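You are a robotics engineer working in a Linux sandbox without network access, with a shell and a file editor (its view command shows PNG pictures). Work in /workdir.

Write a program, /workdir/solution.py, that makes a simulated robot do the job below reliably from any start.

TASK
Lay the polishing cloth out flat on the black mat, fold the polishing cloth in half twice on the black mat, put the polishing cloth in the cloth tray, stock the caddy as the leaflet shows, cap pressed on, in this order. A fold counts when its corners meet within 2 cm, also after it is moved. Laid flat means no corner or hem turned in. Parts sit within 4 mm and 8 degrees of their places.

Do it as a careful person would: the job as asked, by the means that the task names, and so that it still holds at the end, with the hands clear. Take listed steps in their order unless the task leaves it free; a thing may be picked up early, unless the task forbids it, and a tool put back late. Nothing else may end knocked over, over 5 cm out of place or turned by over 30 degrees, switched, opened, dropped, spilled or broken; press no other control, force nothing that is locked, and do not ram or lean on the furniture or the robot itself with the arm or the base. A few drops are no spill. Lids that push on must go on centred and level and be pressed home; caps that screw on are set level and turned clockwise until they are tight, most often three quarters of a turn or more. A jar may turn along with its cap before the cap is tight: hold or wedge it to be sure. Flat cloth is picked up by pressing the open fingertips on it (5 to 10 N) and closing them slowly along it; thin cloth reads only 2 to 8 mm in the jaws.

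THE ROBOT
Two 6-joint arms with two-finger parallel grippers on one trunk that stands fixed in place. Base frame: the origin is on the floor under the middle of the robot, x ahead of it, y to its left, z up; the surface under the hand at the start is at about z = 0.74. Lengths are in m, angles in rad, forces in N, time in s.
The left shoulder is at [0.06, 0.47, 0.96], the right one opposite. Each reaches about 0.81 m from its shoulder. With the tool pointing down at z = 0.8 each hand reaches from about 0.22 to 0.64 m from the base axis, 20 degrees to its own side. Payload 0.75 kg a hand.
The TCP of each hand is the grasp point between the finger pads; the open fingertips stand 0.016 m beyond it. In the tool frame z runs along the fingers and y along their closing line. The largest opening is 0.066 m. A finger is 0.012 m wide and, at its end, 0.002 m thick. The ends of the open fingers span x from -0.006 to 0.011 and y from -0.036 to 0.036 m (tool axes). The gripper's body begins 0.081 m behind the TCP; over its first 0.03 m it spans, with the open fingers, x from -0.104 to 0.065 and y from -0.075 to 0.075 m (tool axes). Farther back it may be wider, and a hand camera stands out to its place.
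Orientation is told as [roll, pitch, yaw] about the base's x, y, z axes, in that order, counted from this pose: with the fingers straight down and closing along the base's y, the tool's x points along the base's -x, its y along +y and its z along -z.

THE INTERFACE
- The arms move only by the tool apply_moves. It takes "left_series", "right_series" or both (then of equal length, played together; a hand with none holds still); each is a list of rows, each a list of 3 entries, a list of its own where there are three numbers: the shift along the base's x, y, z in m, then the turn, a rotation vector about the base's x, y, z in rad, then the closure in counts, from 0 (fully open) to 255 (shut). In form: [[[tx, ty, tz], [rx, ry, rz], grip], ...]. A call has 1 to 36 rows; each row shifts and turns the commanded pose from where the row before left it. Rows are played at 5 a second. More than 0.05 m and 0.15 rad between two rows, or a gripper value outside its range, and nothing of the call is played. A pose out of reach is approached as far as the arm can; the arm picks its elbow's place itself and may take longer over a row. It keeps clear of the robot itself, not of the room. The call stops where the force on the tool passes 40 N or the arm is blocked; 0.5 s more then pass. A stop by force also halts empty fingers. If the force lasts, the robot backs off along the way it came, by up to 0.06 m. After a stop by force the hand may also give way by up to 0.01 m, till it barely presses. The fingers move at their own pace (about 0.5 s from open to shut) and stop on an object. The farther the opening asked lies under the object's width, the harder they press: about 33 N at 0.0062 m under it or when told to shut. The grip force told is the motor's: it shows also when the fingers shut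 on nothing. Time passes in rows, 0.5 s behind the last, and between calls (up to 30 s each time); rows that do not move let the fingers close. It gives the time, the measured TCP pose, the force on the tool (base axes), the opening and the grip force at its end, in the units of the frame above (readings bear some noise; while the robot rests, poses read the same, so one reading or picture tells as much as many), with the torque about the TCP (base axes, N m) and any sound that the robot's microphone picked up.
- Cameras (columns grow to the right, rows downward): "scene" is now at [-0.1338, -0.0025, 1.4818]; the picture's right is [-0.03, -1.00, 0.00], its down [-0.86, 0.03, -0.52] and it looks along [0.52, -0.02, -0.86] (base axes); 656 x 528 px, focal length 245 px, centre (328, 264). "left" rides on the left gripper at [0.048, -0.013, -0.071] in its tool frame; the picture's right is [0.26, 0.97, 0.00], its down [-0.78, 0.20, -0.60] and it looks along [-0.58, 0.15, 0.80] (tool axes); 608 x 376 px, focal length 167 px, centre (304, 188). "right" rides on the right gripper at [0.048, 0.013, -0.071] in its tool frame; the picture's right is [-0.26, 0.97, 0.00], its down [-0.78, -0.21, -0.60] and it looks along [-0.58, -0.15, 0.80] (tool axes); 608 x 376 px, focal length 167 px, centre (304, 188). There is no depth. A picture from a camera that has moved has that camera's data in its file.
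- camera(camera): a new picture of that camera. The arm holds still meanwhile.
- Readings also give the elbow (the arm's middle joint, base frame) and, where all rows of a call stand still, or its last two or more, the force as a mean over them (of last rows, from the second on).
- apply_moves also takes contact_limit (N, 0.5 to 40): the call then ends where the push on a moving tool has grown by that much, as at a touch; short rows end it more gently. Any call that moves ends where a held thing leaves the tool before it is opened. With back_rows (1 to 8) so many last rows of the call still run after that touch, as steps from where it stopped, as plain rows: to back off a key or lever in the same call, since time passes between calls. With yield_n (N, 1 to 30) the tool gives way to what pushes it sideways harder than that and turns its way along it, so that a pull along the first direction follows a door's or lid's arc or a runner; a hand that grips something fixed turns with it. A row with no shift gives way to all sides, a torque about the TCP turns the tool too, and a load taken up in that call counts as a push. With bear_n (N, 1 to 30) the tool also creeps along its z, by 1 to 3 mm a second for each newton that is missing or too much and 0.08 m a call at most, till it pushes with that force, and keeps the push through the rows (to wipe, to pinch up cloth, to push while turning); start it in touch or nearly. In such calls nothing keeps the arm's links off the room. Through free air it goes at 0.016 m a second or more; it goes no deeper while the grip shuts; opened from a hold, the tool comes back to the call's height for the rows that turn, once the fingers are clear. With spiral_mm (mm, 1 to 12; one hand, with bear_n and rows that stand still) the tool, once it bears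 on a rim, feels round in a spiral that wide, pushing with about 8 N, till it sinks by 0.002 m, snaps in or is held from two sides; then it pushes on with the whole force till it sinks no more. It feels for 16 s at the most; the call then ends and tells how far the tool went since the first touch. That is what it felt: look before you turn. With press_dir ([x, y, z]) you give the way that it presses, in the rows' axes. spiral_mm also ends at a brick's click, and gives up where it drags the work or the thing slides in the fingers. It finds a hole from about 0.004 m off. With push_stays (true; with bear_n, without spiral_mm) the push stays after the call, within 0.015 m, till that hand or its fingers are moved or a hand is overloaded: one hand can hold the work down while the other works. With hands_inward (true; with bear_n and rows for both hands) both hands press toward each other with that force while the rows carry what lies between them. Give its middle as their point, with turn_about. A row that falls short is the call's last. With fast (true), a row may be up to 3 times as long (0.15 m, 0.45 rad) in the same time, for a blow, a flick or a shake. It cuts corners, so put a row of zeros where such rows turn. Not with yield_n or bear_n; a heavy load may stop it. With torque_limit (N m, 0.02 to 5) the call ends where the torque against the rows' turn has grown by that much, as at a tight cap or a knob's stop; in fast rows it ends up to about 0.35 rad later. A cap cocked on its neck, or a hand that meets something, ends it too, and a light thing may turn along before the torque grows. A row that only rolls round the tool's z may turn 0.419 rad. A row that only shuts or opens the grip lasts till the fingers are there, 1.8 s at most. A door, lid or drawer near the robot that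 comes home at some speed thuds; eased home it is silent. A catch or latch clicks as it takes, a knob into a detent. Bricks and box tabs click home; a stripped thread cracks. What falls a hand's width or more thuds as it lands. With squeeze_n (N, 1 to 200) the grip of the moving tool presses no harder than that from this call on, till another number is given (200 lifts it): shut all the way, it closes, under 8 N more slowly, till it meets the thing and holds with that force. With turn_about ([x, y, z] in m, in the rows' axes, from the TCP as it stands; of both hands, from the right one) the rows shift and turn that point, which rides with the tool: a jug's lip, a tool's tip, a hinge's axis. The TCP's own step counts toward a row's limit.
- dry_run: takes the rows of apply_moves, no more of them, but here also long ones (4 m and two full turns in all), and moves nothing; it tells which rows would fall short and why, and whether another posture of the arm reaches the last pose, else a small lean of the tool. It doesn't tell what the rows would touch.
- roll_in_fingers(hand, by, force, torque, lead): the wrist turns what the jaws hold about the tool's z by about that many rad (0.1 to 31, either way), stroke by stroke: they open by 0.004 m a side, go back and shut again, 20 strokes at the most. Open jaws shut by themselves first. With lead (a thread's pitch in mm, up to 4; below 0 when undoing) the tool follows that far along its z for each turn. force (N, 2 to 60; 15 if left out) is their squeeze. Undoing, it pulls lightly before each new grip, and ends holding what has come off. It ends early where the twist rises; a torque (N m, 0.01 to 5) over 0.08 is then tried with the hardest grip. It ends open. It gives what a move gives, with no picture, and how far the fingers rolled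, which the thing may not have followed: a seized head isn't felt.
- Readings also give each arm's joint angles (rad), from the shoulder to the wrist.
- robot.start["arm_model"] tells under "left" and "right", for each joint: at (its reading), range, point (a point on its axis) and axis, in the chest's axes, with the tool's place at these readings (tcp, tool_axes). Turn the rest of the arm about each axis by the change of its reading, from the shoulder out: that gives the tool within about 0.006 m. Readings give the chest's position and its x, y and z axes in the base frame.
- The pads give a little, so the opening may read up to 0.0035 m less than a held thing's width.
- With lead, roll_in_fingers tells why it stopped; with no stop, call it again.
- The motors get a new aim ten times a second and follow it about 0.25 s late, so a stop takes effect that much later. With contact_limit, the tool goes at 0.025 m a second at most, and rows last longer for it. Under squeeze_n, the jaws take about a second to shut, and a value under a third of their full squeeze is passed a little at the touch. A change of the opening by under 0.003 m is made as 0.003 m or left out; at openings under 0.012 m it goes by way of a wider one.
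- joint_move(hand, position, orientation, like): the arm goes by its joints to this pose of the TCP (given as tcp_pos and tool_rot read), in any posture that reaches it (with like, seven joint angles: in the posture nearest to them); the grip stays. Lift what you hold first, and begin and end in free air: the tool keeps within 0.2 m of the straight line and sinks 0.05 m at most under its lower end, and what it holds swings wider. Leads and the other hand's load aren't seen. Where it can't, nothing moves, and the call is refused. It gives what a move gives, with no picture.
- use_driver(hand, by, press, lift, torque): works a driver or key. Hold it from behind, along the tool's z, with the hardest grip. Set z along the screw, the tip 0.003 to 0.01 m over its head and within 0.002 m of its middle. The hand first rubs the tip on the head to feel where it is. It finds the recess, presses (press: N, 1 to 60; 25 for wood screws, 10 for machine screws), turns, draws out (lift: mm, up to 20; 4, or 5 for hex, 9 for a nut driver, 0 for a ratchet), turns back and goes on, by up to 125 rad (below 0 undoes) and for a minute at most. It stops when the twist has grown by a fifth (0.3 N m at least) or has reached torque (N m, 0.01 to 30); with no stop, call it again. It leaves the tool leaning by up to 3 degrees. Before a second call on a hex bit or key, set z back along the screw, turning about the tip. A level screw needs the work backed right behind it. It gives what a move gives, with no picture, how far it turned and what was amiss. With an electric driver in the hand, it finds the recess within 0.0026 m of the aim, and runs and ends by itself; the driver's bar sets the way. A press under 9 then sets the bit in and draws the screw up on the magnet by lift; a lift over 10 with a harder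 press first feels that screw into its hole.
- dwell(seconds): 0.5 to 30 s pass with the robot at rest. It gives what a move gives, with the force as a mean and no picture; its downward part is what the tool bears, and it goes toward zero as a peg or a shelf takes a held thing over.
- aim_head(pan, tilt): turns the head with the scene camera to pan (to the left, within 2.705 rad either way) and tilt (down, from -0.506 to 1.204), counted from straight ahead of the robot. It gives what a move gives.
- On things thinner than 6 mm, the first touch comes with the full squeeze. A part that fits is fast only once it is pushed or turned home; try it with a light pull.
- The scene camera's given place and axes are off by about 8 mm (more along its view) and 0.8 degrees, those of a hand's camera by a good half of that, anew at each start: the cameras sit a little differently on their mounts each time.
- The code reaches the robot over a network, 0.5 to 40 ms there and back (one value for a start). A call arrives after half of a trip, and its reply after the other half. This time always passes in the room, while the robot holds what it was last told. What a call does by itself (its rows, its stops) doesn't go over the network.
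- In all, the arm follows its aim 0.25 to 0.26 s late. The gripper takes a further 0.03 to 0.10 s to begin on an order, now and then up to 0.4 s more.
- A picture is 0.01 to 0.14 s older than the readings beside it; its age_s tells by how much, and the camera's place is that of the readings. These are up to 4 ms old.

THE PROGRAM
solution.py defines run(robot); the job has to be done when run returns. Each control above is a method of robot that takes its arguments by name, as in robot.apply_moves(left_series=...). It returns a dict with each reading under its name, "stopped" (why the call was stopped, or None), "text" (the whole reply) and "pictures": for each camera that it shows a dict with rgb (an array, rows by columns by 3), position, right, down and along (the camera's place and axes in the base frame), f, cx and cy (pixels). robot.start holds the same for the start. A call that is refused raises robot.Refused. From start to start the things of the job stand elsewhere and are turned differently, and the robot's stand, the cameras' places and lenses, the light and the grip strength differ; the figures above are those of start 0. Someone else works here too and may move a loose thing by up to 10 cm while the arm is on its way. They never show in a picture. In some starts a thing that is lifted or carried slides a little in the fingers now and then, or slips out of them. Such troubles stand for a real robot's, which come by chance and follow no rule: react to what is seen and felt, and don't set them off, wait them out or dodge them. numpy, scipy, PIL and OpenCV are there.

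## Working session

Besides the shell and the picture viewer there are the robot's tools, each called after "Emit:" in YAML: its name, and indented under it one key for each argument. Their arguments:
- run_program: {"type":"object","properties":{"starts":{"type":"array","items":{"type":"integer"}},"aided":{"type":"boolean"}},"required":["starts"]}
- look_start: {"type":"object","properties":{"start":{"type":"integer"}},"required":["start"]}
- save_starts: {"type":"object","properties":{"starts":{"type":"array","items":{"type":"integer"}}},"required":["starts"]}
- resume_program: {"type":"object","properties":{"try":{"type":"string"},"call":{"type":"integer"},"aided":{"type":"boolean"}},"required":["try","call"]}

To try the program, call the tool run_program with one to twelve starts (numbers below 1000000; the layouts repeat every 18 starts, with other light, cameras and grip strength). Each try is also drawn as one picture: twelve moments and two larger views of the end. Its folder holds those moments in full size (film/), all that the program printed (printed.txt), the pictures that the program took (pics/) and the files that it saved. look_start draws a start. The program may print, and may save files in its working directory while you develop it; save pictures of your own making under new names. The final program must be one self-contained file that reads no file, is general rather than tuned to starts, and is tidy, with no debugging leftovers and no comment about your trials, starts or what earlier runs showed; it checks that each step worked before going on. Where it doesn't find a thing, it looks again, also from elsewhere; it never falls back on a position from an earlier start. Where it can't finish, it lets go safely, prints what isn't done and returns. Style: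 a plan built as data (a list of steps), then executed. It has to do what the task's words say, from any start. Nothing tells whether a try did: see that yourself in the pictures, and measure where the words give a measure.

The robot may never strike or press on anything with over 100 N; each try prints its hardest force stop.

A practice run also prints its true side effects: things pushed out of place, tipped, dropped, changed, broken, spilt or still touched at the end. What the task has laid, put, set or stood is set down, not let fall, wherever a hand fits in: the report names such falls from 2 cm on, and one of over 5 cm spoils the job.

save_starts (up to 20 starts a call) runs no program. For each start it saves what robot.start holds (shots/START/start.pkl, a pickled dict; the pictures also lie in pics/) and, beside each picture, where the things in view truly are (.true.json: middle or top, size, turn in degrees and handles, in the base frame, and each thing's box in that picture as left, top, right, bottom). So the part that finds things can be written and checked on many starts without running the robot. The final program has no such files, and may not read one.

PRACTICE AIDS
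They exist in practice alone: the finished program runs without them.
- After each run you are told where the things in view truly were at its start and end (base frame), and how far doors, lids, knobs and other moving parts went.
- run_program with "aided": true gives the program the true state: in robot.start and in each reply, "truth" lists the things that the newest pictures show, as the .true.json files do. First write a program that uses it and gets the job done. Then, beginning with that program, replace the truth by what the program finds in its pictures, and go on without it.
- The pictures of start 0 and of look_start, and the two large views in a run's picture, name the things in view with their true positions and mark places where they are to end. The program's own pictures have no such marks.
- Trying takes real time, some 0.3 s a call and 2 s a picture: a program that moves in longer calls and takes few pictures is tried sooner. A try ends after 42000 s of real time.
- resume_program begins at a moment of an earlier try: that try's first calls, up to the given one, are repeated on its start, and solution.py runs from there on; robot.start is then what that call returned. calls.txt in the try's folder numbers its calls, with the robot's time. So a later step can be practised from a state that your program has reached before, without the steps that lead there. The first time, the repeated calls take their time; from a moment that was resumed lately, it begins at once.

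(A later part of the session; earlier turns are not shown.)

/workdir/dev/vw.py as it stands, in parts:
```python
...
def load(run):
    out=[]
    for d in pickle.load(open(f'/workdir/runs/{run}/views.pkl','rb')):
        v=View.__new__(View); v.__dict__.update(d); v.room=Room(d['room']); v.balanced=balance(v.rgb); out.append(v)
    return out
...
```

Emit:
run_program:
  starts: [346,344,342,359,356,349,343,345,352,350,353,347]
  aided: true

```text
start 346: the program ran to its end; ended at 730 s after 499 calls; force stops 0; side effects: none; picture: runs/103_start346/film.png
truly, at the start (base frame, m): polishing cloth middle [0.359, 0.364, 0.74], its own corners [[0.184, 0.476, 0.708], [0.245, 0.184, 0.741], [0.538, 0.256, 0.742], [0.463, 0.548, 0.741]], 100% lying open; black mat top [0.455, -0.05, 0.742], turned -90.0 degrees; cloth tray top [0.405, -0.406, 0.744], turned -100.0 degrees; cleaning caddy middle [0.551, 0.295, 0.756], turned 95.0 degrees; dropper bottle middle [0.582, -0.495, 0.78], turned 120.0 degrees; dust blower middle [0.616, -0.421, 0.797], turned -32.0 degrees; swab tube middle [0.551, -0.568, 0.78], turned 48.0 degrees; dropper cap middle [0.608, -0.346, 0.75], turned 62.0 degrees; cloth tray middle [0.405, -0.406, 0.752], turned -100.0 degrees
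truly, at the end (base frame, m): polishing cloth middle [0.4, -0.404, 0.75], its own corners [[0.419, -0.334, 0.754], [0.479, -0.346, 0.745], [0.483, -0.345, 0.748], [0.467, -0.339, 0.75]], 26% lying open; black mat top [0.455, -0.05, 0.742], turned -90.0 degrees; cloth tray top [0.405, -0.406, 0.744], turned -100.0 degrees; cleaning caddy middle [0.55, 0.298, 0.756], turned 96.0 degrees; dropper bottle middle [0.556, 0.245, 0.792], turned 119.0 degrees; dust blower middle [0.551, 0.301, 0.809], turned -1.0 degrees; swab tube middle [0.544, 0.354, 0.792], turned 80.0 degrees; dropper cap middle [0.556, 0.245, 0.826], turned 149.0 degrees; cloth tray middle [0.405, -0.406, 0.752], turned -100.0 degrees
V0 | on cloth? 0 9 | on cloth? 0 10 | on cloth? 0 0 | flat4 | turn@156 7,7 | s0.6 | s0.0 | f2@238 x 4 -19 -68 y 4 11 4 W72 | w2.9 | tray@260 x 4 -12 -60 y 1 7 12 W65 | END ttle[0, 0, 0]  cap[0, 0, 0] ower[1, -1, 0] tube[0, -2, 0] | []

start 344: the program ran to its end; ended at 929 s after 681 calls; force stops 0; side effects: none; picture: runs/103_start344/film.png
truly, at the start (base frame, m): polishing cloth middle [0.363, 0.294, 0.754], its own corners [[0.311, 0.366, 0.741], [0.277, 0.201, 0.745], [0.458, 0.208, 0.755], [0.456, 0.375, 0.741]], 37% lying open; black mat top [0.455, -0.05, 0.742], turned -90.0 degrees; cloth tray top [0.396, -0.436, 0.744], turned -90.0 degrees; cleaning caddy middle [0.557, 0.181, 0.757], turned -103.0 degrees; dropper bottle middle [0.67, -0.318, 0.78], turned 177.0 degrees; dust blower middle [0.609, -0.573, 0.797], turned 76.0 degrees; swab tube middle [0.404, -0.581, 0.78], turned -71.0 degrees; dropper cap middle [0.636, -0.372, 0.75], turned -178.0 degrees; cloth tray middle [0.396, -0.436, 0.752], turned -90.0 degrees
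truly, at the end (base frame, m): polishing cloth middle [0.384, -0.441, 0.752], its own corners [[0.446, -0.364, 0.748], [0.435, -0.359, 0.745], [0.431, -0.364, 0.75], [0.423, -0.365, 0.749]], 25% lying open; black mat top [0.455, -0.05, 0.742], turned -90.0 degrees; cloth tray top [0.396, -0.436, 0.744], turned -90.0 degrees; cleaning caddy middle [0.596, 0.316, 0.756], turned -106.0 degrees; dropper bottle middle [0.67, -0.318, 0.78], turned 177.0 degrees; dust blower middle [0.609, -0.573, 0.797], turned 76.0 degrees; swab tube middle [0.404, -0.581, 0.78], turned -71.0 degrees; dropper cap middle [0.636, -0.372, 0.75], turned -178.0 degrees; cloth tray middle [0.396, -0.436, 0.752], turned -90.0 degrees
Could not fold the cloth in half: the cloth no longer lies flat.
Could not fold the cloth in half: the fingers did not get the cloth's middle.
Could not put the caddy back: the caddy is not in the fingers.
Could not put the caddy back: the caddy is not in view.
Looking again for the dropper bottle: the caddy is not in view.
Looking again for the dropper bottle: the caddy is not in view.
Looking again for the dropper bottle: the caddy is not in view.
Looking again for the dropper bottle: the caddy is not in view.
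Looking again for the dropper bottle: the caddy is not in view.
Looking again for the dropper bottle: the caddy is not in view.
Looking again for the dropper bottle: the caddy is not in view.
Looking again for the dropper bottle: the caddy is not in view.
Could not put the dropper bottle in the caddy: the dropper bottle is not in its place.
Looking again for the dust blower: the caddy is not in view.
Looking again for the dust blower: the caddy is not in view.
Looking again for the dust blower: the caddy is not in view.
Looking again for the dust blower: the caddy is not in view.
Looking again for the dust blower: the caddy is not in view.
Looking again for the dust blower: the caddy is not in view.
Looking again for the dust blower: the caddy is not in view.
Looking again for the dust blower: the caddy is not in view.
Could not put the dust blower in the caddy: the dust blower is not in its place.
Looking again for the swab tube: the caddy is not in view.
Looking again for the swab tube: the caddy is not in view.
Looking again for the swab tube: the caddy is not in view.
Looking again for the swab tube: the caddy is not in view.
Looking again for the swab tube: the caddy is not in view.
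Looking again for the swab tube: the caddy is not in view.
Looking again for the swab tube: the caddy is not in view.
Looking again for the swab tube: the caddy is not in view.
Could not put the swab tube in the caddy: the swab tube is not in its place.
V0 | on cloth? 0 0 | flat4 | FAIL@102 | flat6 | FAIL@143 | flat9 | turn@223 6,4 | s0.0 | f2@282 x -4 -8 3 y 0 4 -6 W15 | w3.2 | tray@306 x -4 -12 11 y -5 -6 -5 W23 | FAIL@322 | FAIL@338 | FAIL@451 | FAIL@564 | FAIL@677 | END ttle[59, -685, -12]  cap[25, -739, -76] t90 ower[14, -885, -12] tube[-176, -841, -12] | ['put the caddy back', 'put the dropper bottle in the caddy', 'press the cap on', 'put the dust blower in the caddy', 'put the swab tube in the caddy']

start 342: the program ran to its end; ended at 795 s after 528 calls; force stops 0; side effects: none; picture: runs/103_start342/film.png
truly, at the start (base frame, m): polishing cloth middle [0.363, 0.294, 0.754], its own corners [[0.311, 0.366, 0.741], [0.277, 0.201, 0.745], [0.458, 0.208, 0.755], [0.456, 0.375, 0.741]], 37% lying open; black mat top [0.455, -0.05, 0.742], turned -90.0 degrees; cloth tray top [0.365, -0.395, 0.744], turned -90.0 degrees; cleaning caddy middle [0.516, 0.227, 0.757], turned -81.0 degrees; dropper bottle middle [0.533, -0.288, 0.78], turned 96.0 degrees; dust blower middle [0.644, -0.338, 0.797], turned 45.0 degrees; swab tube middle [0.545, -0.378, 0.78], turned -37.0 degrees; dropper cap middle [0.367, -0.574, 0.75], turned 5.0 degrees; cloth tray middle [0.365, -0.395, 0.752], turned -90.0 degrees
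truly, at the end (base frame, m): polishing cloth middle [0.366, -0.405, 0.75], its own corners [[0.434, -0.321, 0.746], [0.438, -0.329, 0.745], [0.461, -0.367, 0.75], [0.403, -0.33, 0.747]], 28% lying open; black mat top [0.455, -0.05, 0.742], turned -90.0 degrees; cloth tray top [0.365, -0.395, 0.744], turned -90.0 degrees; cleaning caddy middle [0.515, 0.234, 0.756], turned -81.0 degrees; dropper bottle middle [0.507, 0.287, 0.792], turned 97.0 degrees; dust blower middle [0.517, 0.229, 0.809], turned 45.0 degrees; swab tube middle [0.524, 0.176, 0.792], turned -37.0 degrees; dropper cap middle [0.507, 0.287, 0.826], turned 180.0 degrees; cloth tray middle [0.365, -0.395, 0.752], turned -90.0 degrees
V0 | on cloth? 0 1 | flat8 | turn@207 25,34 | s0.0 | f2@265 x 25 -39 -9 y -28 -1 -3 W70 | w3.2 | tray@290 x 23 -35 -4 y -38 -1 8 W69 | END ttle[0, 1, 0]  cap[0, 1, 0] ower[1, -1, 0] tube[0, 0, 0] | []

start 359: the program ran to its end; ended at 714 s after 479 calls; force stops 0; side effects: none; picture: runs/103_start359/film.png
truly, at the start (base frame, m): polishing cloth middle [0.363, 0.294, 0.754], its own corners [[0.311, 0.366, 0.741], [0.277, 0.201, 0.745], [0.458, 0.208, 0.755], [0.456, 0.375, 0.741]], 37% lying open; black mat top [0.455, -0.05, 0.742], turned -90.0 degrees; cloth tray top [0.405, -0.427, 0.744], turned -105.0 degrees; cleaning caddy middle [0.559, 0.204, 0.757], turned 107.0 degrees; dropper bottle middle [0.753, -0.406, 0.78], turned -103.0 degrees; dust blower middle [0.599, -0.289, 0.797], turned 49.0 degrees; swab tube middle [0.665, -0.5, 0.78], turned 71.0 degrees; dropper cap middle [0.749, -0.347, 0.75], turned 21.0 degrees; cloth tray middle [0.405, -0.427, 0.752], turned -105.0 degrees
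truly, at the end (base frame, m): polishing cloth middle [0.403, -0.433, 0.75], its own corners [[0.511, -0.397, 0.745], [0.484, -0.377, 0.745], [0.49, -0.404, 0.745], [0.47, -0.388, 0.75]], 27% lying open; black mat top [0.455, -0.05, 0.742], turned -90.0 degrees; cloth tray top [0.405, -0.427, 0.744], turned -105.0 degrees; cleaning caddy middle [0.57, 0.234, 0.756], turned 101.0 degrees; dropper bottle middle [0.58, 0.181, 0.792], turned -104.0 degrees; dust blower middle [0.57, 0.238, 0.809], turned 95.0 degrees; swab tube middle [0.559, 0.291, 0.792], turned 71.0 degrees; dropper cap middle [0.58, 0.181, 0.826], turned 134.0 degrees; cloth tray middle [0.405, -0.427, 0.752], turned -105.0 degrees
Looking again for the dropper cap: no hand can take the dropper cap where it is.
Looking again for the dropper cap: no hand can take the dropper cap where it is.
Looking again for the dropper cap: no hand can take the dropper cap where it is.
V0 | on cloth? 0 0 | flat4 | turn@148 18,24 | s0.0 | f2@201 x 17 -8 26 y -16 -14 -18 W34 | w2.9 | tray@225 x 6 -14 27 y -27 -11 -20 W42 | END ttle[0, -1, 0]  cap[0, -1, 0] ower[1, 0, 0] tube[0, -1, 0] | []

start 356: the program ran to its end; ended at 757 s after 497 calls; force stops 0; side effects: none; picture: runs/103_start356/film.png
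truly, at the start (base frame, m): polishing cloth middle [0.339, 0.299, 0.74], its own corners [[0.195, 0.463, 0.726], [0.191, 0.161, 0.712], [0.479, 0.142, 0.745], [0.492, 0.444, 0.741]], 100% lying open; black mat top [0.455, -0.05, 0.742], turned -90.0 degrees; cloth tray top [0.373, -0.397, 0.744], turned -94.0 degrees; cleaning caddy middle [0.558, 0.228, 0.757], turned 66.0 degrees; dropper bottle middle [0.442, -0.601, 0.78], turned -68.0 degrees; dust blower middle [0.59, -0.461, 0.797], turned 141.0 degrees; swab tube middle [0.623, -0.374, 0.78], turned 97.0 degrees; dropper cap middle [0.529, -0.528, 0.75], turned -117.0 degrees; cloth tray middle [0.373, -0.397, 0.752], turned -94.0 degrees
truly, at the end (base frame, m): polishing cloth middle [0.369, -0.405, 0.751], its own corners [[0.441, -0.332, 0.748], [0.438, -0.331, 0.745], [0.444, -0.338, 0.747], [0.428, -0.338, 0.75]], 25% lying open; black mat top [0.455, -0.05, 0.742], turned -90.0 degrees; cloth tray top [0.373, -0.397, 0.744], turned -94.0 degrees; cleaning caddy middle [0.557, 0.234, 0.756], turned 62.0 degrees; dropper bottle middle [0.533, 0.187, 0.792], turned -175.0 degrees; dust blower middle [0.56, 0.237, 0.809], turned 142.0 degrees; swab tube middle [0.584, 0.285, 0.792], turned 98.0 degrees; dropper cap middle [0.533, 0.187, 0.826], turned -30.0 degrees; cloth tray middle [0.373, -0.397, 0.752], turned -94.0 degrees
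   [call 315 stopped: stopped in row 10 (left hand): it sank and bears again, or is held from two sides; the commanded pose is now the measured one]
   [call 484 stopped: stopped in row 10 (left hand): it sank and bears again, or is held from two sides; the commanded pose is now the measured one]
V0 | on cloth? 0 0 | flat5 | turn@171 5,5 | s0.0 | f2@229 x 4 -11 -9 y 2 -1 3 W21 | w3.2 | tray@254 x 6 -10 3 y -7 -7 -1 W16 | SPIRAL [1, -2, -1] | SPIRAL [3, 0, -1] | END ttle[1, 0, 0]  cap[1, 0, 0] ower[1, -1, 0] tube[-1, -1, 0] | []

start 349: the program ran to its end; ended at 647 s after 434 calls; force stops 0; side effects: none; picture: runs/103_start349/film.png
truly, at the start (base frame, m): polishing cloth middle [0.383, 0.274, 0.742], its own corners [[0.263, 0.46, 0.741], [0.201, 0.164, 0.74], [0.495, 0.096, 0.744], [0.547, 0.388, 0.775]], 100% lying open; black mat top [0.455, -0.05, 0.742], turned -90.0 degrees; cloth tray top [0.373, -0.416, 0.744], turned -93.0 degrees; cleaning caddy middle [0.571, 0.316, 0.756], turned 100.0 degrees; dropper bottle middle [0.59, -0.338, 0.78], turned 133.0 degrees; dust blower middle [0.572, -0.589, 0.797], turned -32.0 degrees; swab tube middle [0.599, -0.509, 0.78], turned -102.0 degrees; dropper cap middle [0.652, -0.345, 0.75], turned -81.0 degrees; cloth tray middle [0.373, -0.416, 0.752], turned -93.0 degrees
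truly, at the end (base frame, m): polishing cloth middle [0.363, -0.42, 0.75], its own corners [[0.422, -0.337, 0.751], [0.424, -0.338, 0.745], [0.425, -0.338, 0.747], [0.422, -0.347, 0.749]], 27% lying open; black mat top [0.455, -0.05, 0.742], turned -90.0 degrees; cloth tray top [0.373, -0.416, 0.744], turned -93.0 degrees; cleaning caddy middle [0.571, 0.316, 0.756], turned 100.0 degrees; dropper bottle middle [0.581, 0.265, 0.792], turned 134.0 degrees; dust blower middle [0.571, 0.32, 0.809], turned 13.0 degrees; swab tube middle [0.562, 0.374, 0.792], turned -98.0 degrees; dropper cap middle [0.581, 0.265, 0.826], turned 24.0 degrees; cloth tray middle [0.373, -0.416, 0.752], turned -93.0 degrees
V0 | on cloth? 5 15 | flat4 | turn@133 4,3 | s0.0 | f2@191 x 0 -4 -11 y 3 -1 8 W21 | w3.0 | tray@216 x 1 -2 -2 y 0 -9 1 W10 | END ttle[1, 1, 0]  cap[1, 1, 0] ower[1, 0, 0] tube[1, 0, 0] | []

start 343: the program ran to its end; ended at 633 s after 423 calls; force stops 0; side effects: none; picture: runs/103_start343/film.png
truly, at the start (base frame, m): polishing cloth middle [0.363, 0.262, 0.742], its own corners [[0.219, 0.43, 0.741], [0.197, 0.129, 0.738], [0.5, 0.102, 0.744], [0.522, 0.401, 0.741]], 100% lying open; black mat top [0.455, -0.05, 0.742], turned -90.0 degrees; cloth tray top [0.397, -0.404, 0.744], turned -90.0 degrees; cleaning caddy middle [0.551, 0.267, 0.756], turned -114.0 degrees; dropper bottle middle [0.555, -0.472, 0.78], turned 18.0 degrees; dust blower middle [0.697, -0.512, 0.797], turned 58.0 degrees; swab tube middle [0.541, -0.601, 0.78], turned 134.0 degrees; dropper cap middle [0.569, -0.357, 0.75], turned -67.0 degrees; cloth tray middle [0.397, -0.404, 0.752], turned -90.0 degrees
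truly, at the end (base frame, m): polishing cloth middle [0.383, -0.405, 0.75], its own corners [[0.448, -0.321, 0.745], [0.432, -0.32, 0.745], [0.434, -0.319, 0.748], [0.424, -0.319, 0.749]], 26% lying open; black mat top [0.455, -0.05, 0.742], turned -90.0 degrees; cloth tray top [0.397, -0.404, 0.744], turned -90.0 degrees; cleaning caddy middle [0.551, 0.267, 0.756], turned -114.0 degrees; dropper bottle middle [0.572, 0.316, 0.792], turned 24.0 degrees; dust blower middle [0.55, 0.263, 0.809], turned 104.0 degrees; swab tube middle [0.527, 0.213, 0.792], turned -167.0 degrees; dropper cap middle [0.572, 0.316, 0.826], turned 20.0 degrees; cloth tray middle [0.397, -0.404, 0.752], turned -90.0 degrees
V0 | on cloth? 7 13 | flat4 | turn@129 5,6 | s0.0 | f2@183 x 2 -8 7 y 3 5 -3 W17 | w3.3 | tray@207 x 2 -8 16 y 1 1 -1 W24 | END ttle[0, 1, 0]  cap[0, 1, 0] ower[1, 0, 0] tube[0, 0, 0] | []

start 345: the program ran to its end; ended at 631 s after 425 calls; force stops 0; side effects: none; picture: runs/103_start345/film.png
truly, at the start (base frame, m): polishing cloth middle [0.396, 0.272, 0.743], its own corners [[0.224, 0.409, 0.741], [0.261, 0.109, 0.743], [0.56, 0.15, 0.751], [0.527, 0.436, 0.741]], 100% lying open; black mat top [0.455, -0.05, 0.742], turned -90.0 degrees; cloth tray top [0.388, -0.415, 0.744], turned -90.0 degrees; cleaning caddy middle [0.555, 0.283, 0.756], turned -100.0 degrees; dropper bottle middle [0.709, -0.347, 0.78], turned -117.0 degrees; dust blower middle [0.411, -0.589, 0.797], turned 131.0 degrees; swab tube middle [0.656, -0.523, 0.78], turned -160.0 degrees; dropper cap middle [0.55, -0.29, 0.75], turned 29.0 degrees; cloth tray middle [0.388, -0.415, 0.752], turned -90.0 degrees
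truly, at the end (base frame, m): polishing cloth middle [0.376, -0.426, 0.75], its own corners [[0.439, -0.345, 0.748], [0.431, -0.34, 0.745], [0.436, -0.342, 0.747], [0.421, -0.351, 0.748]], 26% lying open; black mat top [0.455, -0.05, 0.742], turned -90.0 degrees; cloth tray top [0.388, -0.415, 0.744], turned -90.0 degrees; cleaning caddy middle [0.555, 0.283, 0.756], turned -100.0 degrees; dropper bottle middle [0.564, 0.336, 0.792], turned -89.0 degrees; dust blower middle [0.555, 0.281, 0.809], turned 34.0 degrees; swab tube middle [0.545, 0.227, 0.792], turned -159.0 degrees; dropper cap middle [0.564, 0.336, 0.826], turned -16.0 degrees; cloth tray middle [0.388, -0.415, 0.752], turned -90.0 degrees
V0 | on cloth? 10 15 | flat4 | turn@124 6,6 | s0.0 | f2@181 x 6 -3 14 y 1 -6 -18 W23 | w3.1 | tray@206 x 5 -10 8 y -2 -11 -5 W19 | END ttle[0, 1, 0]  cap[0, 1, 0] ower[1, 2, 0] tube[0, 2, 0] | []

start 352: the program ran to its end; ended at 686 s after 448 calls; force stops 0; side effects: none; picture: runs/103_start352/film.png
truly, at the start (base frame, m): polishing cloth middle [0.418, 0.292, 0.743], its own corners [[0.298, 0.476, 0.741], [0.238, 0.181, 0.741], [0.534, 0.117, 0.744], [0.588, 0.389, 0.744]], 100% lying open; black mat top [0.455, -0.05, 0.742], turned -90.0 degrees; cloth tray top [0.408, -0.408, 0.744], turned -95.0 degrees; cleaning caddy middle [0.598, 0.298, 0.756], turned 126.0 degrees; dropper bottle middle [0.617, -0.411, 0.78], turned 164.0 degrees; dust blower middle [0.481, -0.591, 0.797], turned -20.0 degrees; swab tube middle [0.666, -0.576, 0.78], turned 98.0 degrees; dropper cap middle [0.685, -0.323, 0.75], turned 83.0 degrees; cloth tray middle [0.408, -0.408, 0.752], turned -95.0 degrees
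truly, at the end (base frame, m): polishing cloth middle [0.403, -0.414, 0.75], its own corners [[0.48, -0.343, 0.747], [0.464, -0.337, 0.745], [0.468, -0.337, 0.747], [0.46, -0.337, 0.749]], 26% lying open; black mat top [0.455, -0.05, 0.742], turned -90.0 degrees; cloth tray top [0.408, -0.408, 0.744], turned -95.0 degrees; cleaning caddy middle [0.599, 0.298, 0.756], turned 126.0 degrees; dropper bottle middle [0.63, 0.255, 0.792], turned 165.0 degrees; dust blower middle [0.594, 0.303, 0.811], turned -80.0 degrees; swab tube middle [0.564, 0.344, 0.792], turned 157.0 degrees; dropper cap middle [0.63, 0.255, 0.826], turned 172.0 degrees; cloth tray middle [0.408, -0.408, 0.752], turned -95.0 degrees
   [call 244 stopped: stopped in row 10 (left hand): it sank and bears again, or is held from two sides; the commanded pose is now the measured one]
Looking again for the dropper cap: the dropper cap is not where it was.
V0 | flat3 | turn@122 6,4 | s0.0 | f2@180 x 4 -3 -1 y 0 3 -7 W29 | w2.9 | tray@203 x 4 -4 16 y 0 0 -6 W21 | SPIRAL [1, -1, -2] | END ttle[0, 0, 0]  cap[0, 0, 0] ower[-2, 1, 2] t5 tube[0, -1, 0] | []

start 350: the program ran to its end; ended at 686 s after 435 calls; force stops 0; side effects: none; picture: runs/103_start350/film.png
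truly, at the start (base frame, m): polishing cloth middle [0.363, 0.347, 0.741], its own corners [[0.224, 0.52, 0.741], [0.193, 0.219, 0.736], [0.493, 0.181, 0.742], [0.525, 0.482, 0.741]], 100% lying open; black mat top [0.455, -0.05, 0.742], turned -90.0 degrees; cloth tray top [0.375, -0.396, 0.744], turned -87.0 degrees; cleaning caddy middle [0.609, 0.339, 0.756], turned 52.0 degrees; dropper bottle middle [0.566, -0.418, 0.78], turned 56.0 degrees; dust blower middle [0.505, -0.565, 0.797], turned -72.0 degrees; swab tube middle [0.727, -0.376, 0.78], turned 8.0 degrees; dropper cap middle [0.556, -0.346, 0.75], turned 36.0 degrees; cloth tray middle [0.375, -0.396, 0.752], turned -87.0 degrees
truly, at the end (base frame, m): polishing cloth middle [0.362, -0.399, 0.75], its own corners [[0.419, -0.311, 0.748], [0.418, -0.317, 0.745], [0.419, -0.315, 0.747], [0.403, -0.321, 0.748]], 26% lying open; black mat top [0.455, -0.05, 0.742], turned -90.0 degrees; cloth tray top [0.375, -0.396, 0.744], turned -87.0 degrees; cleaning caddy middle [0.608, 0.341, 0.756], turned 54.0 degrees; dropper bottle middle [0.578, 0.298, 0.792], turned 58.0 degrees; dust blower middle [0.609, 0.344, 0.809], turned 30.0 degrees; swab tube middle [0.642, 0.389, 0.792], turned 57.0 degrees; dropper cap middle [0.578, 0.298, 0.826], turned -13.0 degrees; cloth tray middle [0.375, -0.396, 0.752], turned -87.0 degrees
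V0 | on cloth? 0 0 | flat4 | turn@134 4,4 | s0.0 | f2@190 x 1 -13 -11 y 4 4 18 W21 | w3.0 | tray@213 x 1 -15 1 y 2 -4 6 W19 | SPIRAL [2, 2, -3] | END ttle[1, 0, 0]  cap[1, 0, 0] ower[-2, -1, 0] tube[-1, 1, 0] | []

start 353: the program ran to its end; ended at 675 s after 450 calls; force stops 0; side effects: none; picture: runs/103_start353/film.png
truly, at the start (base frame, m): polishing cloth middle [0.35, 0.292, 0.74], its own corners [[0.216, 0.469, 0.741], [0.188, 0.169, 0.713], [0.475, 0.123, 0.742], [0.516, 0.422, 0.741]], 100% lying open; black mat top [0.455, -0.1, 0.742], turned -90.0 degrees; cloth tray top [0.373, -0.461, 0.744], turned -88.0 degrees; cleaning caddy middle [0.615, 0.242, 0.756], turned -178.0 degrees; dropper bottle middle [0.527, -0.577, 0.78], turned 100.0 degrees; dust blower middle [0.695, -0.478, 0.797], turned -38.0 degrees; swab tube middle [0.597, -0.456, 0.78], turned -54.0 degrees; dropper cap middle [0.632, -0.402, 0.75], turned -170.0 degrees; cloth tray middle [0.373, -0.461, 0.752], turned -88.0 degrees
truly, at the end (base frame, m): polishing cloth middle [0.362, -0.464, 0.75], its own corners [[0.43, -0.385, 0.746], [0.414, -0.381, 0.745], [0.417, -0.381, 0.747], [0.412, -0.383, 0.748]], 25% lying open; black mat top [0.455, -0.1, 0.742], turned -90.0 degrees; cloth tray top [0.373, -0.461, 0.744], turned -88.0 degrees; cleaning caddy middle [0.615, 0.242, 0.756], turned -178.0 degrees; dropper bottle middle [0.669, 0.244, 0.792], turned 88.0 degrees; dust blower middle [0.609, 0.241, 0.811], turned 8.0 degrees; swab tube middle [0.557, 0.241, 0.792], turned -40.0 degrees; dropper cap middle [0.669, 0.244, 0.826], turned 15.0 degrees; cloth tray middle [0.373, -0.461, 0.752], turned -88.0 degrees
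V0 | on cloth? 0 0 | flat5 | turn@153 4,3 | s0.1 | f2@209 x 4 3 22 y 0 0 -14 W27 | w3.1 | tray@233 x 3 -2 16 y 0 -2 -4 W18 | END ttle[1, 0, 0]  cap[1, 0, 0] ower[-2, -1, 2] t6 tube[1, 1, 0] | []

start 347: the program ran to its end; ended at 892 s after 550 calls; force stops 0; side effects: none; picture: runs/103_start347/film.png
truly, at the start (base frame, m): polishing cloth middle [0.409, 0.319, 0.741], its own corners [[0.254, 0.477, 0.741], [0.251, 0.175, 0.741], [0.555, 0.167, 0.742], [0.558, 0.467, 0.741]], 100% lying open; black mat top [0.455, -0.05, 0.742], turned -90.0 degrees; cloth tray top [0.38, -0.397, 0.744], turned -94.0 degrees; cleaning caddy middle [0.594, 0.324, 0.756], turned 98.0 degrees; dropper bottle middle [0.705, -0.269, 0.78], turned 14.0 degrees; dust blower middle [0.714, -0.375, 0.797], turned 174.0 degrees; swab tube middle [0.567, -0.531, 0.78], turned 108.0 degrees; dropper cap middle [0.612, -0.306, 0.75], turned 33.0 degrees; cloth tray middle [0.38, -0.397, 0.752], turned -94.0 degrees
truly, at the end (base frame, m): polishing cloth middle [0.405, -0.071, 0.743], its own corners [[0.224, 0.048, 0.741], [0.332, -0.157, 0.743], [0.574, -0.19, 0.744], [0.514, 0.106, 0.743]], 98% lying open; black mat top [0.455, -0.05, 0.742], turned -90.0 degrees; cloth tray top [0.38, -0.397, 0.744], turned -94.0 degrees; cleaning caddy middle [0.636, 0.33, 0.756], turned 99.0 degrees; dropper bottle middle [0.645, 0.278, 0.792], turned 49.0 degrees; dust blower middle [0.635, 0.335, 0.809], turned -112.0 degrees; swab tube middle [0.627, 0.388, 0.792], turned 107.0 degrees; dropper cap middle [0.645, 0.278, 0.826], turned 125.0 degrees; cloth tray middle [0.38, -0.397, 0.752], turned -94.0 degrees
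Could not lay the cloth out flat: the cloth does not lie flat.
Could not lay the cloth out flat: the cloth does not lie flat.
Could not put the caddy back: a place is out of reach.
Could not put the caddy back: a place is out of reach.
   [call 372 stopped: stopped in row 10 (left hand): it sank and bears again, or is held from two sides; the commanded pose is now the measured one]
V0 | on cloth? 0 12 | on cloth? 1 11 | on cloth? 0 0 | FAIL@191 | FAIL@314 | FAIL@322 | FAIL@329 | SPIRAL [1, 0, -3] | END ttle[1, 0, 0]  cap[1, 0, 0] ower[0, 1, 0] tube[0, 0, 0] | ['lay the cloth out flat', 'make room for folding', 'fold the cloth in half', 'turn the halved cloth', 'fold the cloth in half again', 'put the cloth in the tray', 'put the caddy back']
```

```bash
cd /workdir
cat > dev/r5.py <<'E'
import sys,glob,pickle,numpy as np
mm=lambda v:' '.join('%3d'%round(x*1e3) for x in v)
for r in sorted(sum((glob.glob(f'/workdir/runs/{a}') for a in sys.argv[1:]),[])):
    R={x['tag']:x for x in pickle.load(open(r+'/res.pkl','rb')) if x['stage']=='f2'}
    if 'held' not in R or 'end' not in R: continue
    s,h,e=R['spine'],R['held'],R['end']
    print(r[-3:],'est',mm((s['extra'][3]-s['c'][2])[:2]),'| slide',mm((h['c'][1]-s['c'][1])[:2]),'then',mm((e['c'][1]-h['c'][1])[:2]),'| c1-tip',mm((h['c'][1]-h['L'])),'| L3-tip',mm(s['c'][3]-s['L']),'>',mm(h['c'][3]-h['L']),'>',mm(e['c'][3]-h['L']),'| L4',mm(s['c'][0]-s['L']),'>',mm(e['c'][0]-h['L']))
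E
python3 dev/r5.py '099_*' '103_*'
```

```text
329 est   1  -2 | slide  -5   0 then  -3  -5 | c1-tip  36  21 -10 | L3-tip -42   5  11 >  35  21   1 >  37  26  -6 | L4 -39  17  -6 >  38  30   8
330 est  -6   1 | slide  -7   0 then   1   0 | c1-tip  41  23 -12 | L3-tip -34   9   2 >  28  10  11 >  31  26  -8 | L4 -34  16  -7 >  28  22  14
331 est   2  -2 | slide  -8   0 then  -1   1 | c1-tip  27  31 -13 | L3-tip -38  15  -4 >  36  24   4 >  46  25 -12 | L4 -48  14 -11 > -51 -70   0
332 est   1  -3 | slide  -4  -3 then  -2   7 | c1-tip  39  28 -11 | L3-tip -46   4   2 >  33  24  -3 >  42  37  -7 | L4 -43  16  -8 >  39  41  -2
333 est  -2  -3 | slide -14   2 then  -1   3 | c1-tip  30  28 -12 | L3-tip -41  14  -8 >  31  22  -6 >  40  25 -10 | L4 -48  15 -18 >  47  30 -12
335 est  -3   1 | slide  -8  -1 then  -4   8 | c1-tip  40  23 -12 | L3-tip -42   7   1 >  36   8  16 >  37  32  -8 | L4 -31  22 -18 >  24  29  21
336 est  -2   1 | slide  -7   0 then  10 -14 | c1-tip  40  26 -14 | L3-tip -41   8   3 >  34  21  -2 >  47  12 -10 | L4 -49  15  -3 >  63  11 -14
337 est  -5  -2 | slide  -9   1 then   0  -2 | c1-tip  37  23 -13 | L3-tip -38  14  -8 >  32  21  -2 >  37  22  -9 | L4 -43  20 -20 >  29  28 -11
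338 est   2  -6 | slide  -2  -1 then  -3   0 | c1-tip  41  22 -12 | L3-tip -39  10   3 >  32   5  12 >  34  24  -5 | L4 -39  20 -10 >  35  30   7
339 est   1  -4 | slide  -6   0 then  -4   6 | c1-tip  34  31 -14 | L3-tip -39   9   7 >  30   9  17 >  27  34  -8 | L4 -42  17  -6 >  29  33  10
340 est   2  -4 | slide  -4  -1 then  -1   3 | c1-tip  44  23 -11 | L3-tip -45   8  -3 >  35  22  -4 >  43  28  -8 | L4 -50  15  -9 >  47  36 -10
342 est -26  23 | slide  -3  -3 then  -1   1 | c1-tip  51  25 -13 | L3-tip -17  11   8 >  12  11  11 >  11  25 -12 | L4 -39   2  -8 >  41  23  -5
343 est  -2   1 | slide  -6   1 then  -7  10 | c1-tip  44  20 -13 | L3-tip -44   8   5 >  37   8  16 >  29  35 -10 | L4 -43  18  -7 >  44  27  -9
344 est   1   2 | slide -13  -6 then  -5   6 | c1-tip  41  13 -12 | L3-tip -38   8   5 >  31   3  11 >  28  23  -8 | L4 -41  14  -5 >  39  13  -9
345 est   2  -5 | slide  -6  -2 then  -4  12 | c1-tip  35  28 -13 | L3-tip -35  -1   2 >  30   4   9 >  28  34  -9 | L4 -41  13  -4 >  45  22 -10
346 est  -4   1 | slide  -4  -1 then  -3   2 | c1-tip  48  17 -11 | L3-tip -39  18  -5 >  33  -2  14 >  26  30   2 | L4 -50  22 -13 > -23  22  -2
349 est   0  -4 | slide  -7   0 then  -2   3 | c1-tip  43  24 -13 | L3-tip -43   0   7 >  28  23  -6 >  37  26  -9 | L4 -40  19  -4 >  30  35   3
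350 est  -5  -1 | slide  -6   0 then  -4   8 | c1-tip  49  21 -13 | L3-tip -39   2   8 >  35  13  10 >  32  33 -10 | L4 -38  19  -5 >  34  47  -9
352 est   2  -3 | slide  -6  -1 then  -6   2 | c1-tip  38  25 -13 | L3-tip -38  10   4 >  35  10  10 >  29  30  -8 | L4 -36  20  -6 >  31  20  15
353 est  -4   1 | slide -16   4 then  -3   4 | c1-tip  36  27 -11 | L3-tip -40  19  -8 >  31  25  -5 >  36  31  -7 | L4 -47  21 -15 >  55  17  -6
356 est  -4  -4 | slide  -7   0 then  -1   0 | c1-tip  42  28 -15 | L3-tip -39   7   1 >  34   6  11 >  30  27  -8 | L4 -42  17  -8 >  32  31   4
359 est   3  -2 | slide -14  -4 then  -4   7 | c1-tip  17  36 -13 | L3-tip -21   9   5 >  17   9  10 >   5  29  -5 | L4 -41   2  -4 >  39  25  -3
```

```bash
cd /workdir; wc -l dev/src/*; ls dev
```

```text
    84 dev/src/00_base.py
   327 dev/src/10_arm.py
   206 dev/src/20_calib.py
    95 dev/src/25_survey.py
   145 dev/src/30_see.py
   242 dev/src/40_cloth.py
   280 dev/src/45_fold.py
   265 dev/src/50_things.py
   131 dev/src/55_plan.py
   285 dev/src/60_stock.py
    76 dev/src/65_caddy.py
    69 dev/src/70_run.py
  2205 total
build.py
c1.py
c10.py
c11.py
c12.py
c13.py
c2.py
c3.py
c4.py
c5.py
c6.py
c7.py
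c8.py
c9.py
c9b.py
cl.py
cz.py
dbg.py
ha.py
hb.py
hc.py
hl.py
hs.py
lib.py
mh.py
mix.py
old
p1.py
p2.py
p3.py
p4.py
p5.py
p6.py
poses.pkl
q1.py
q2.py
q3.py
q4.py
q5.py
q6.py
q7.py
r1.py
r2.py
r3.py
r4.py
r5.py
sheet.py
src
st.py
sv.py
t1.py
t2.py
t3.py
t4.py
t5.py
t6.py
tv.py
vw.py
x1.py
x10.py
x11.py
x12.py
x13.py
x14.py
x15.py
x16.py
x17.py
x18.py
x19.py
x2.py
x20.py
x21.py
x22.py
x23.py
x24.py
x25.py
x26.py
x27.py
x28.py
x29.py
x3.py
x30.py
x31.py
x32.py
x33.py
x34.py
x35.py
x36.py
x37.py
x38.py
x39.py
x4.py
x40.py
x41.py
x42.py
x43.py
x44.py
x45.py
x5.py
x6.py
x7.py
x8.py
x9.py
xc.py
xf.py
xh.py
xu.py
y1.py
y2.py
y3.py
y4.py
yc.py
zl.py
zoom.py
```

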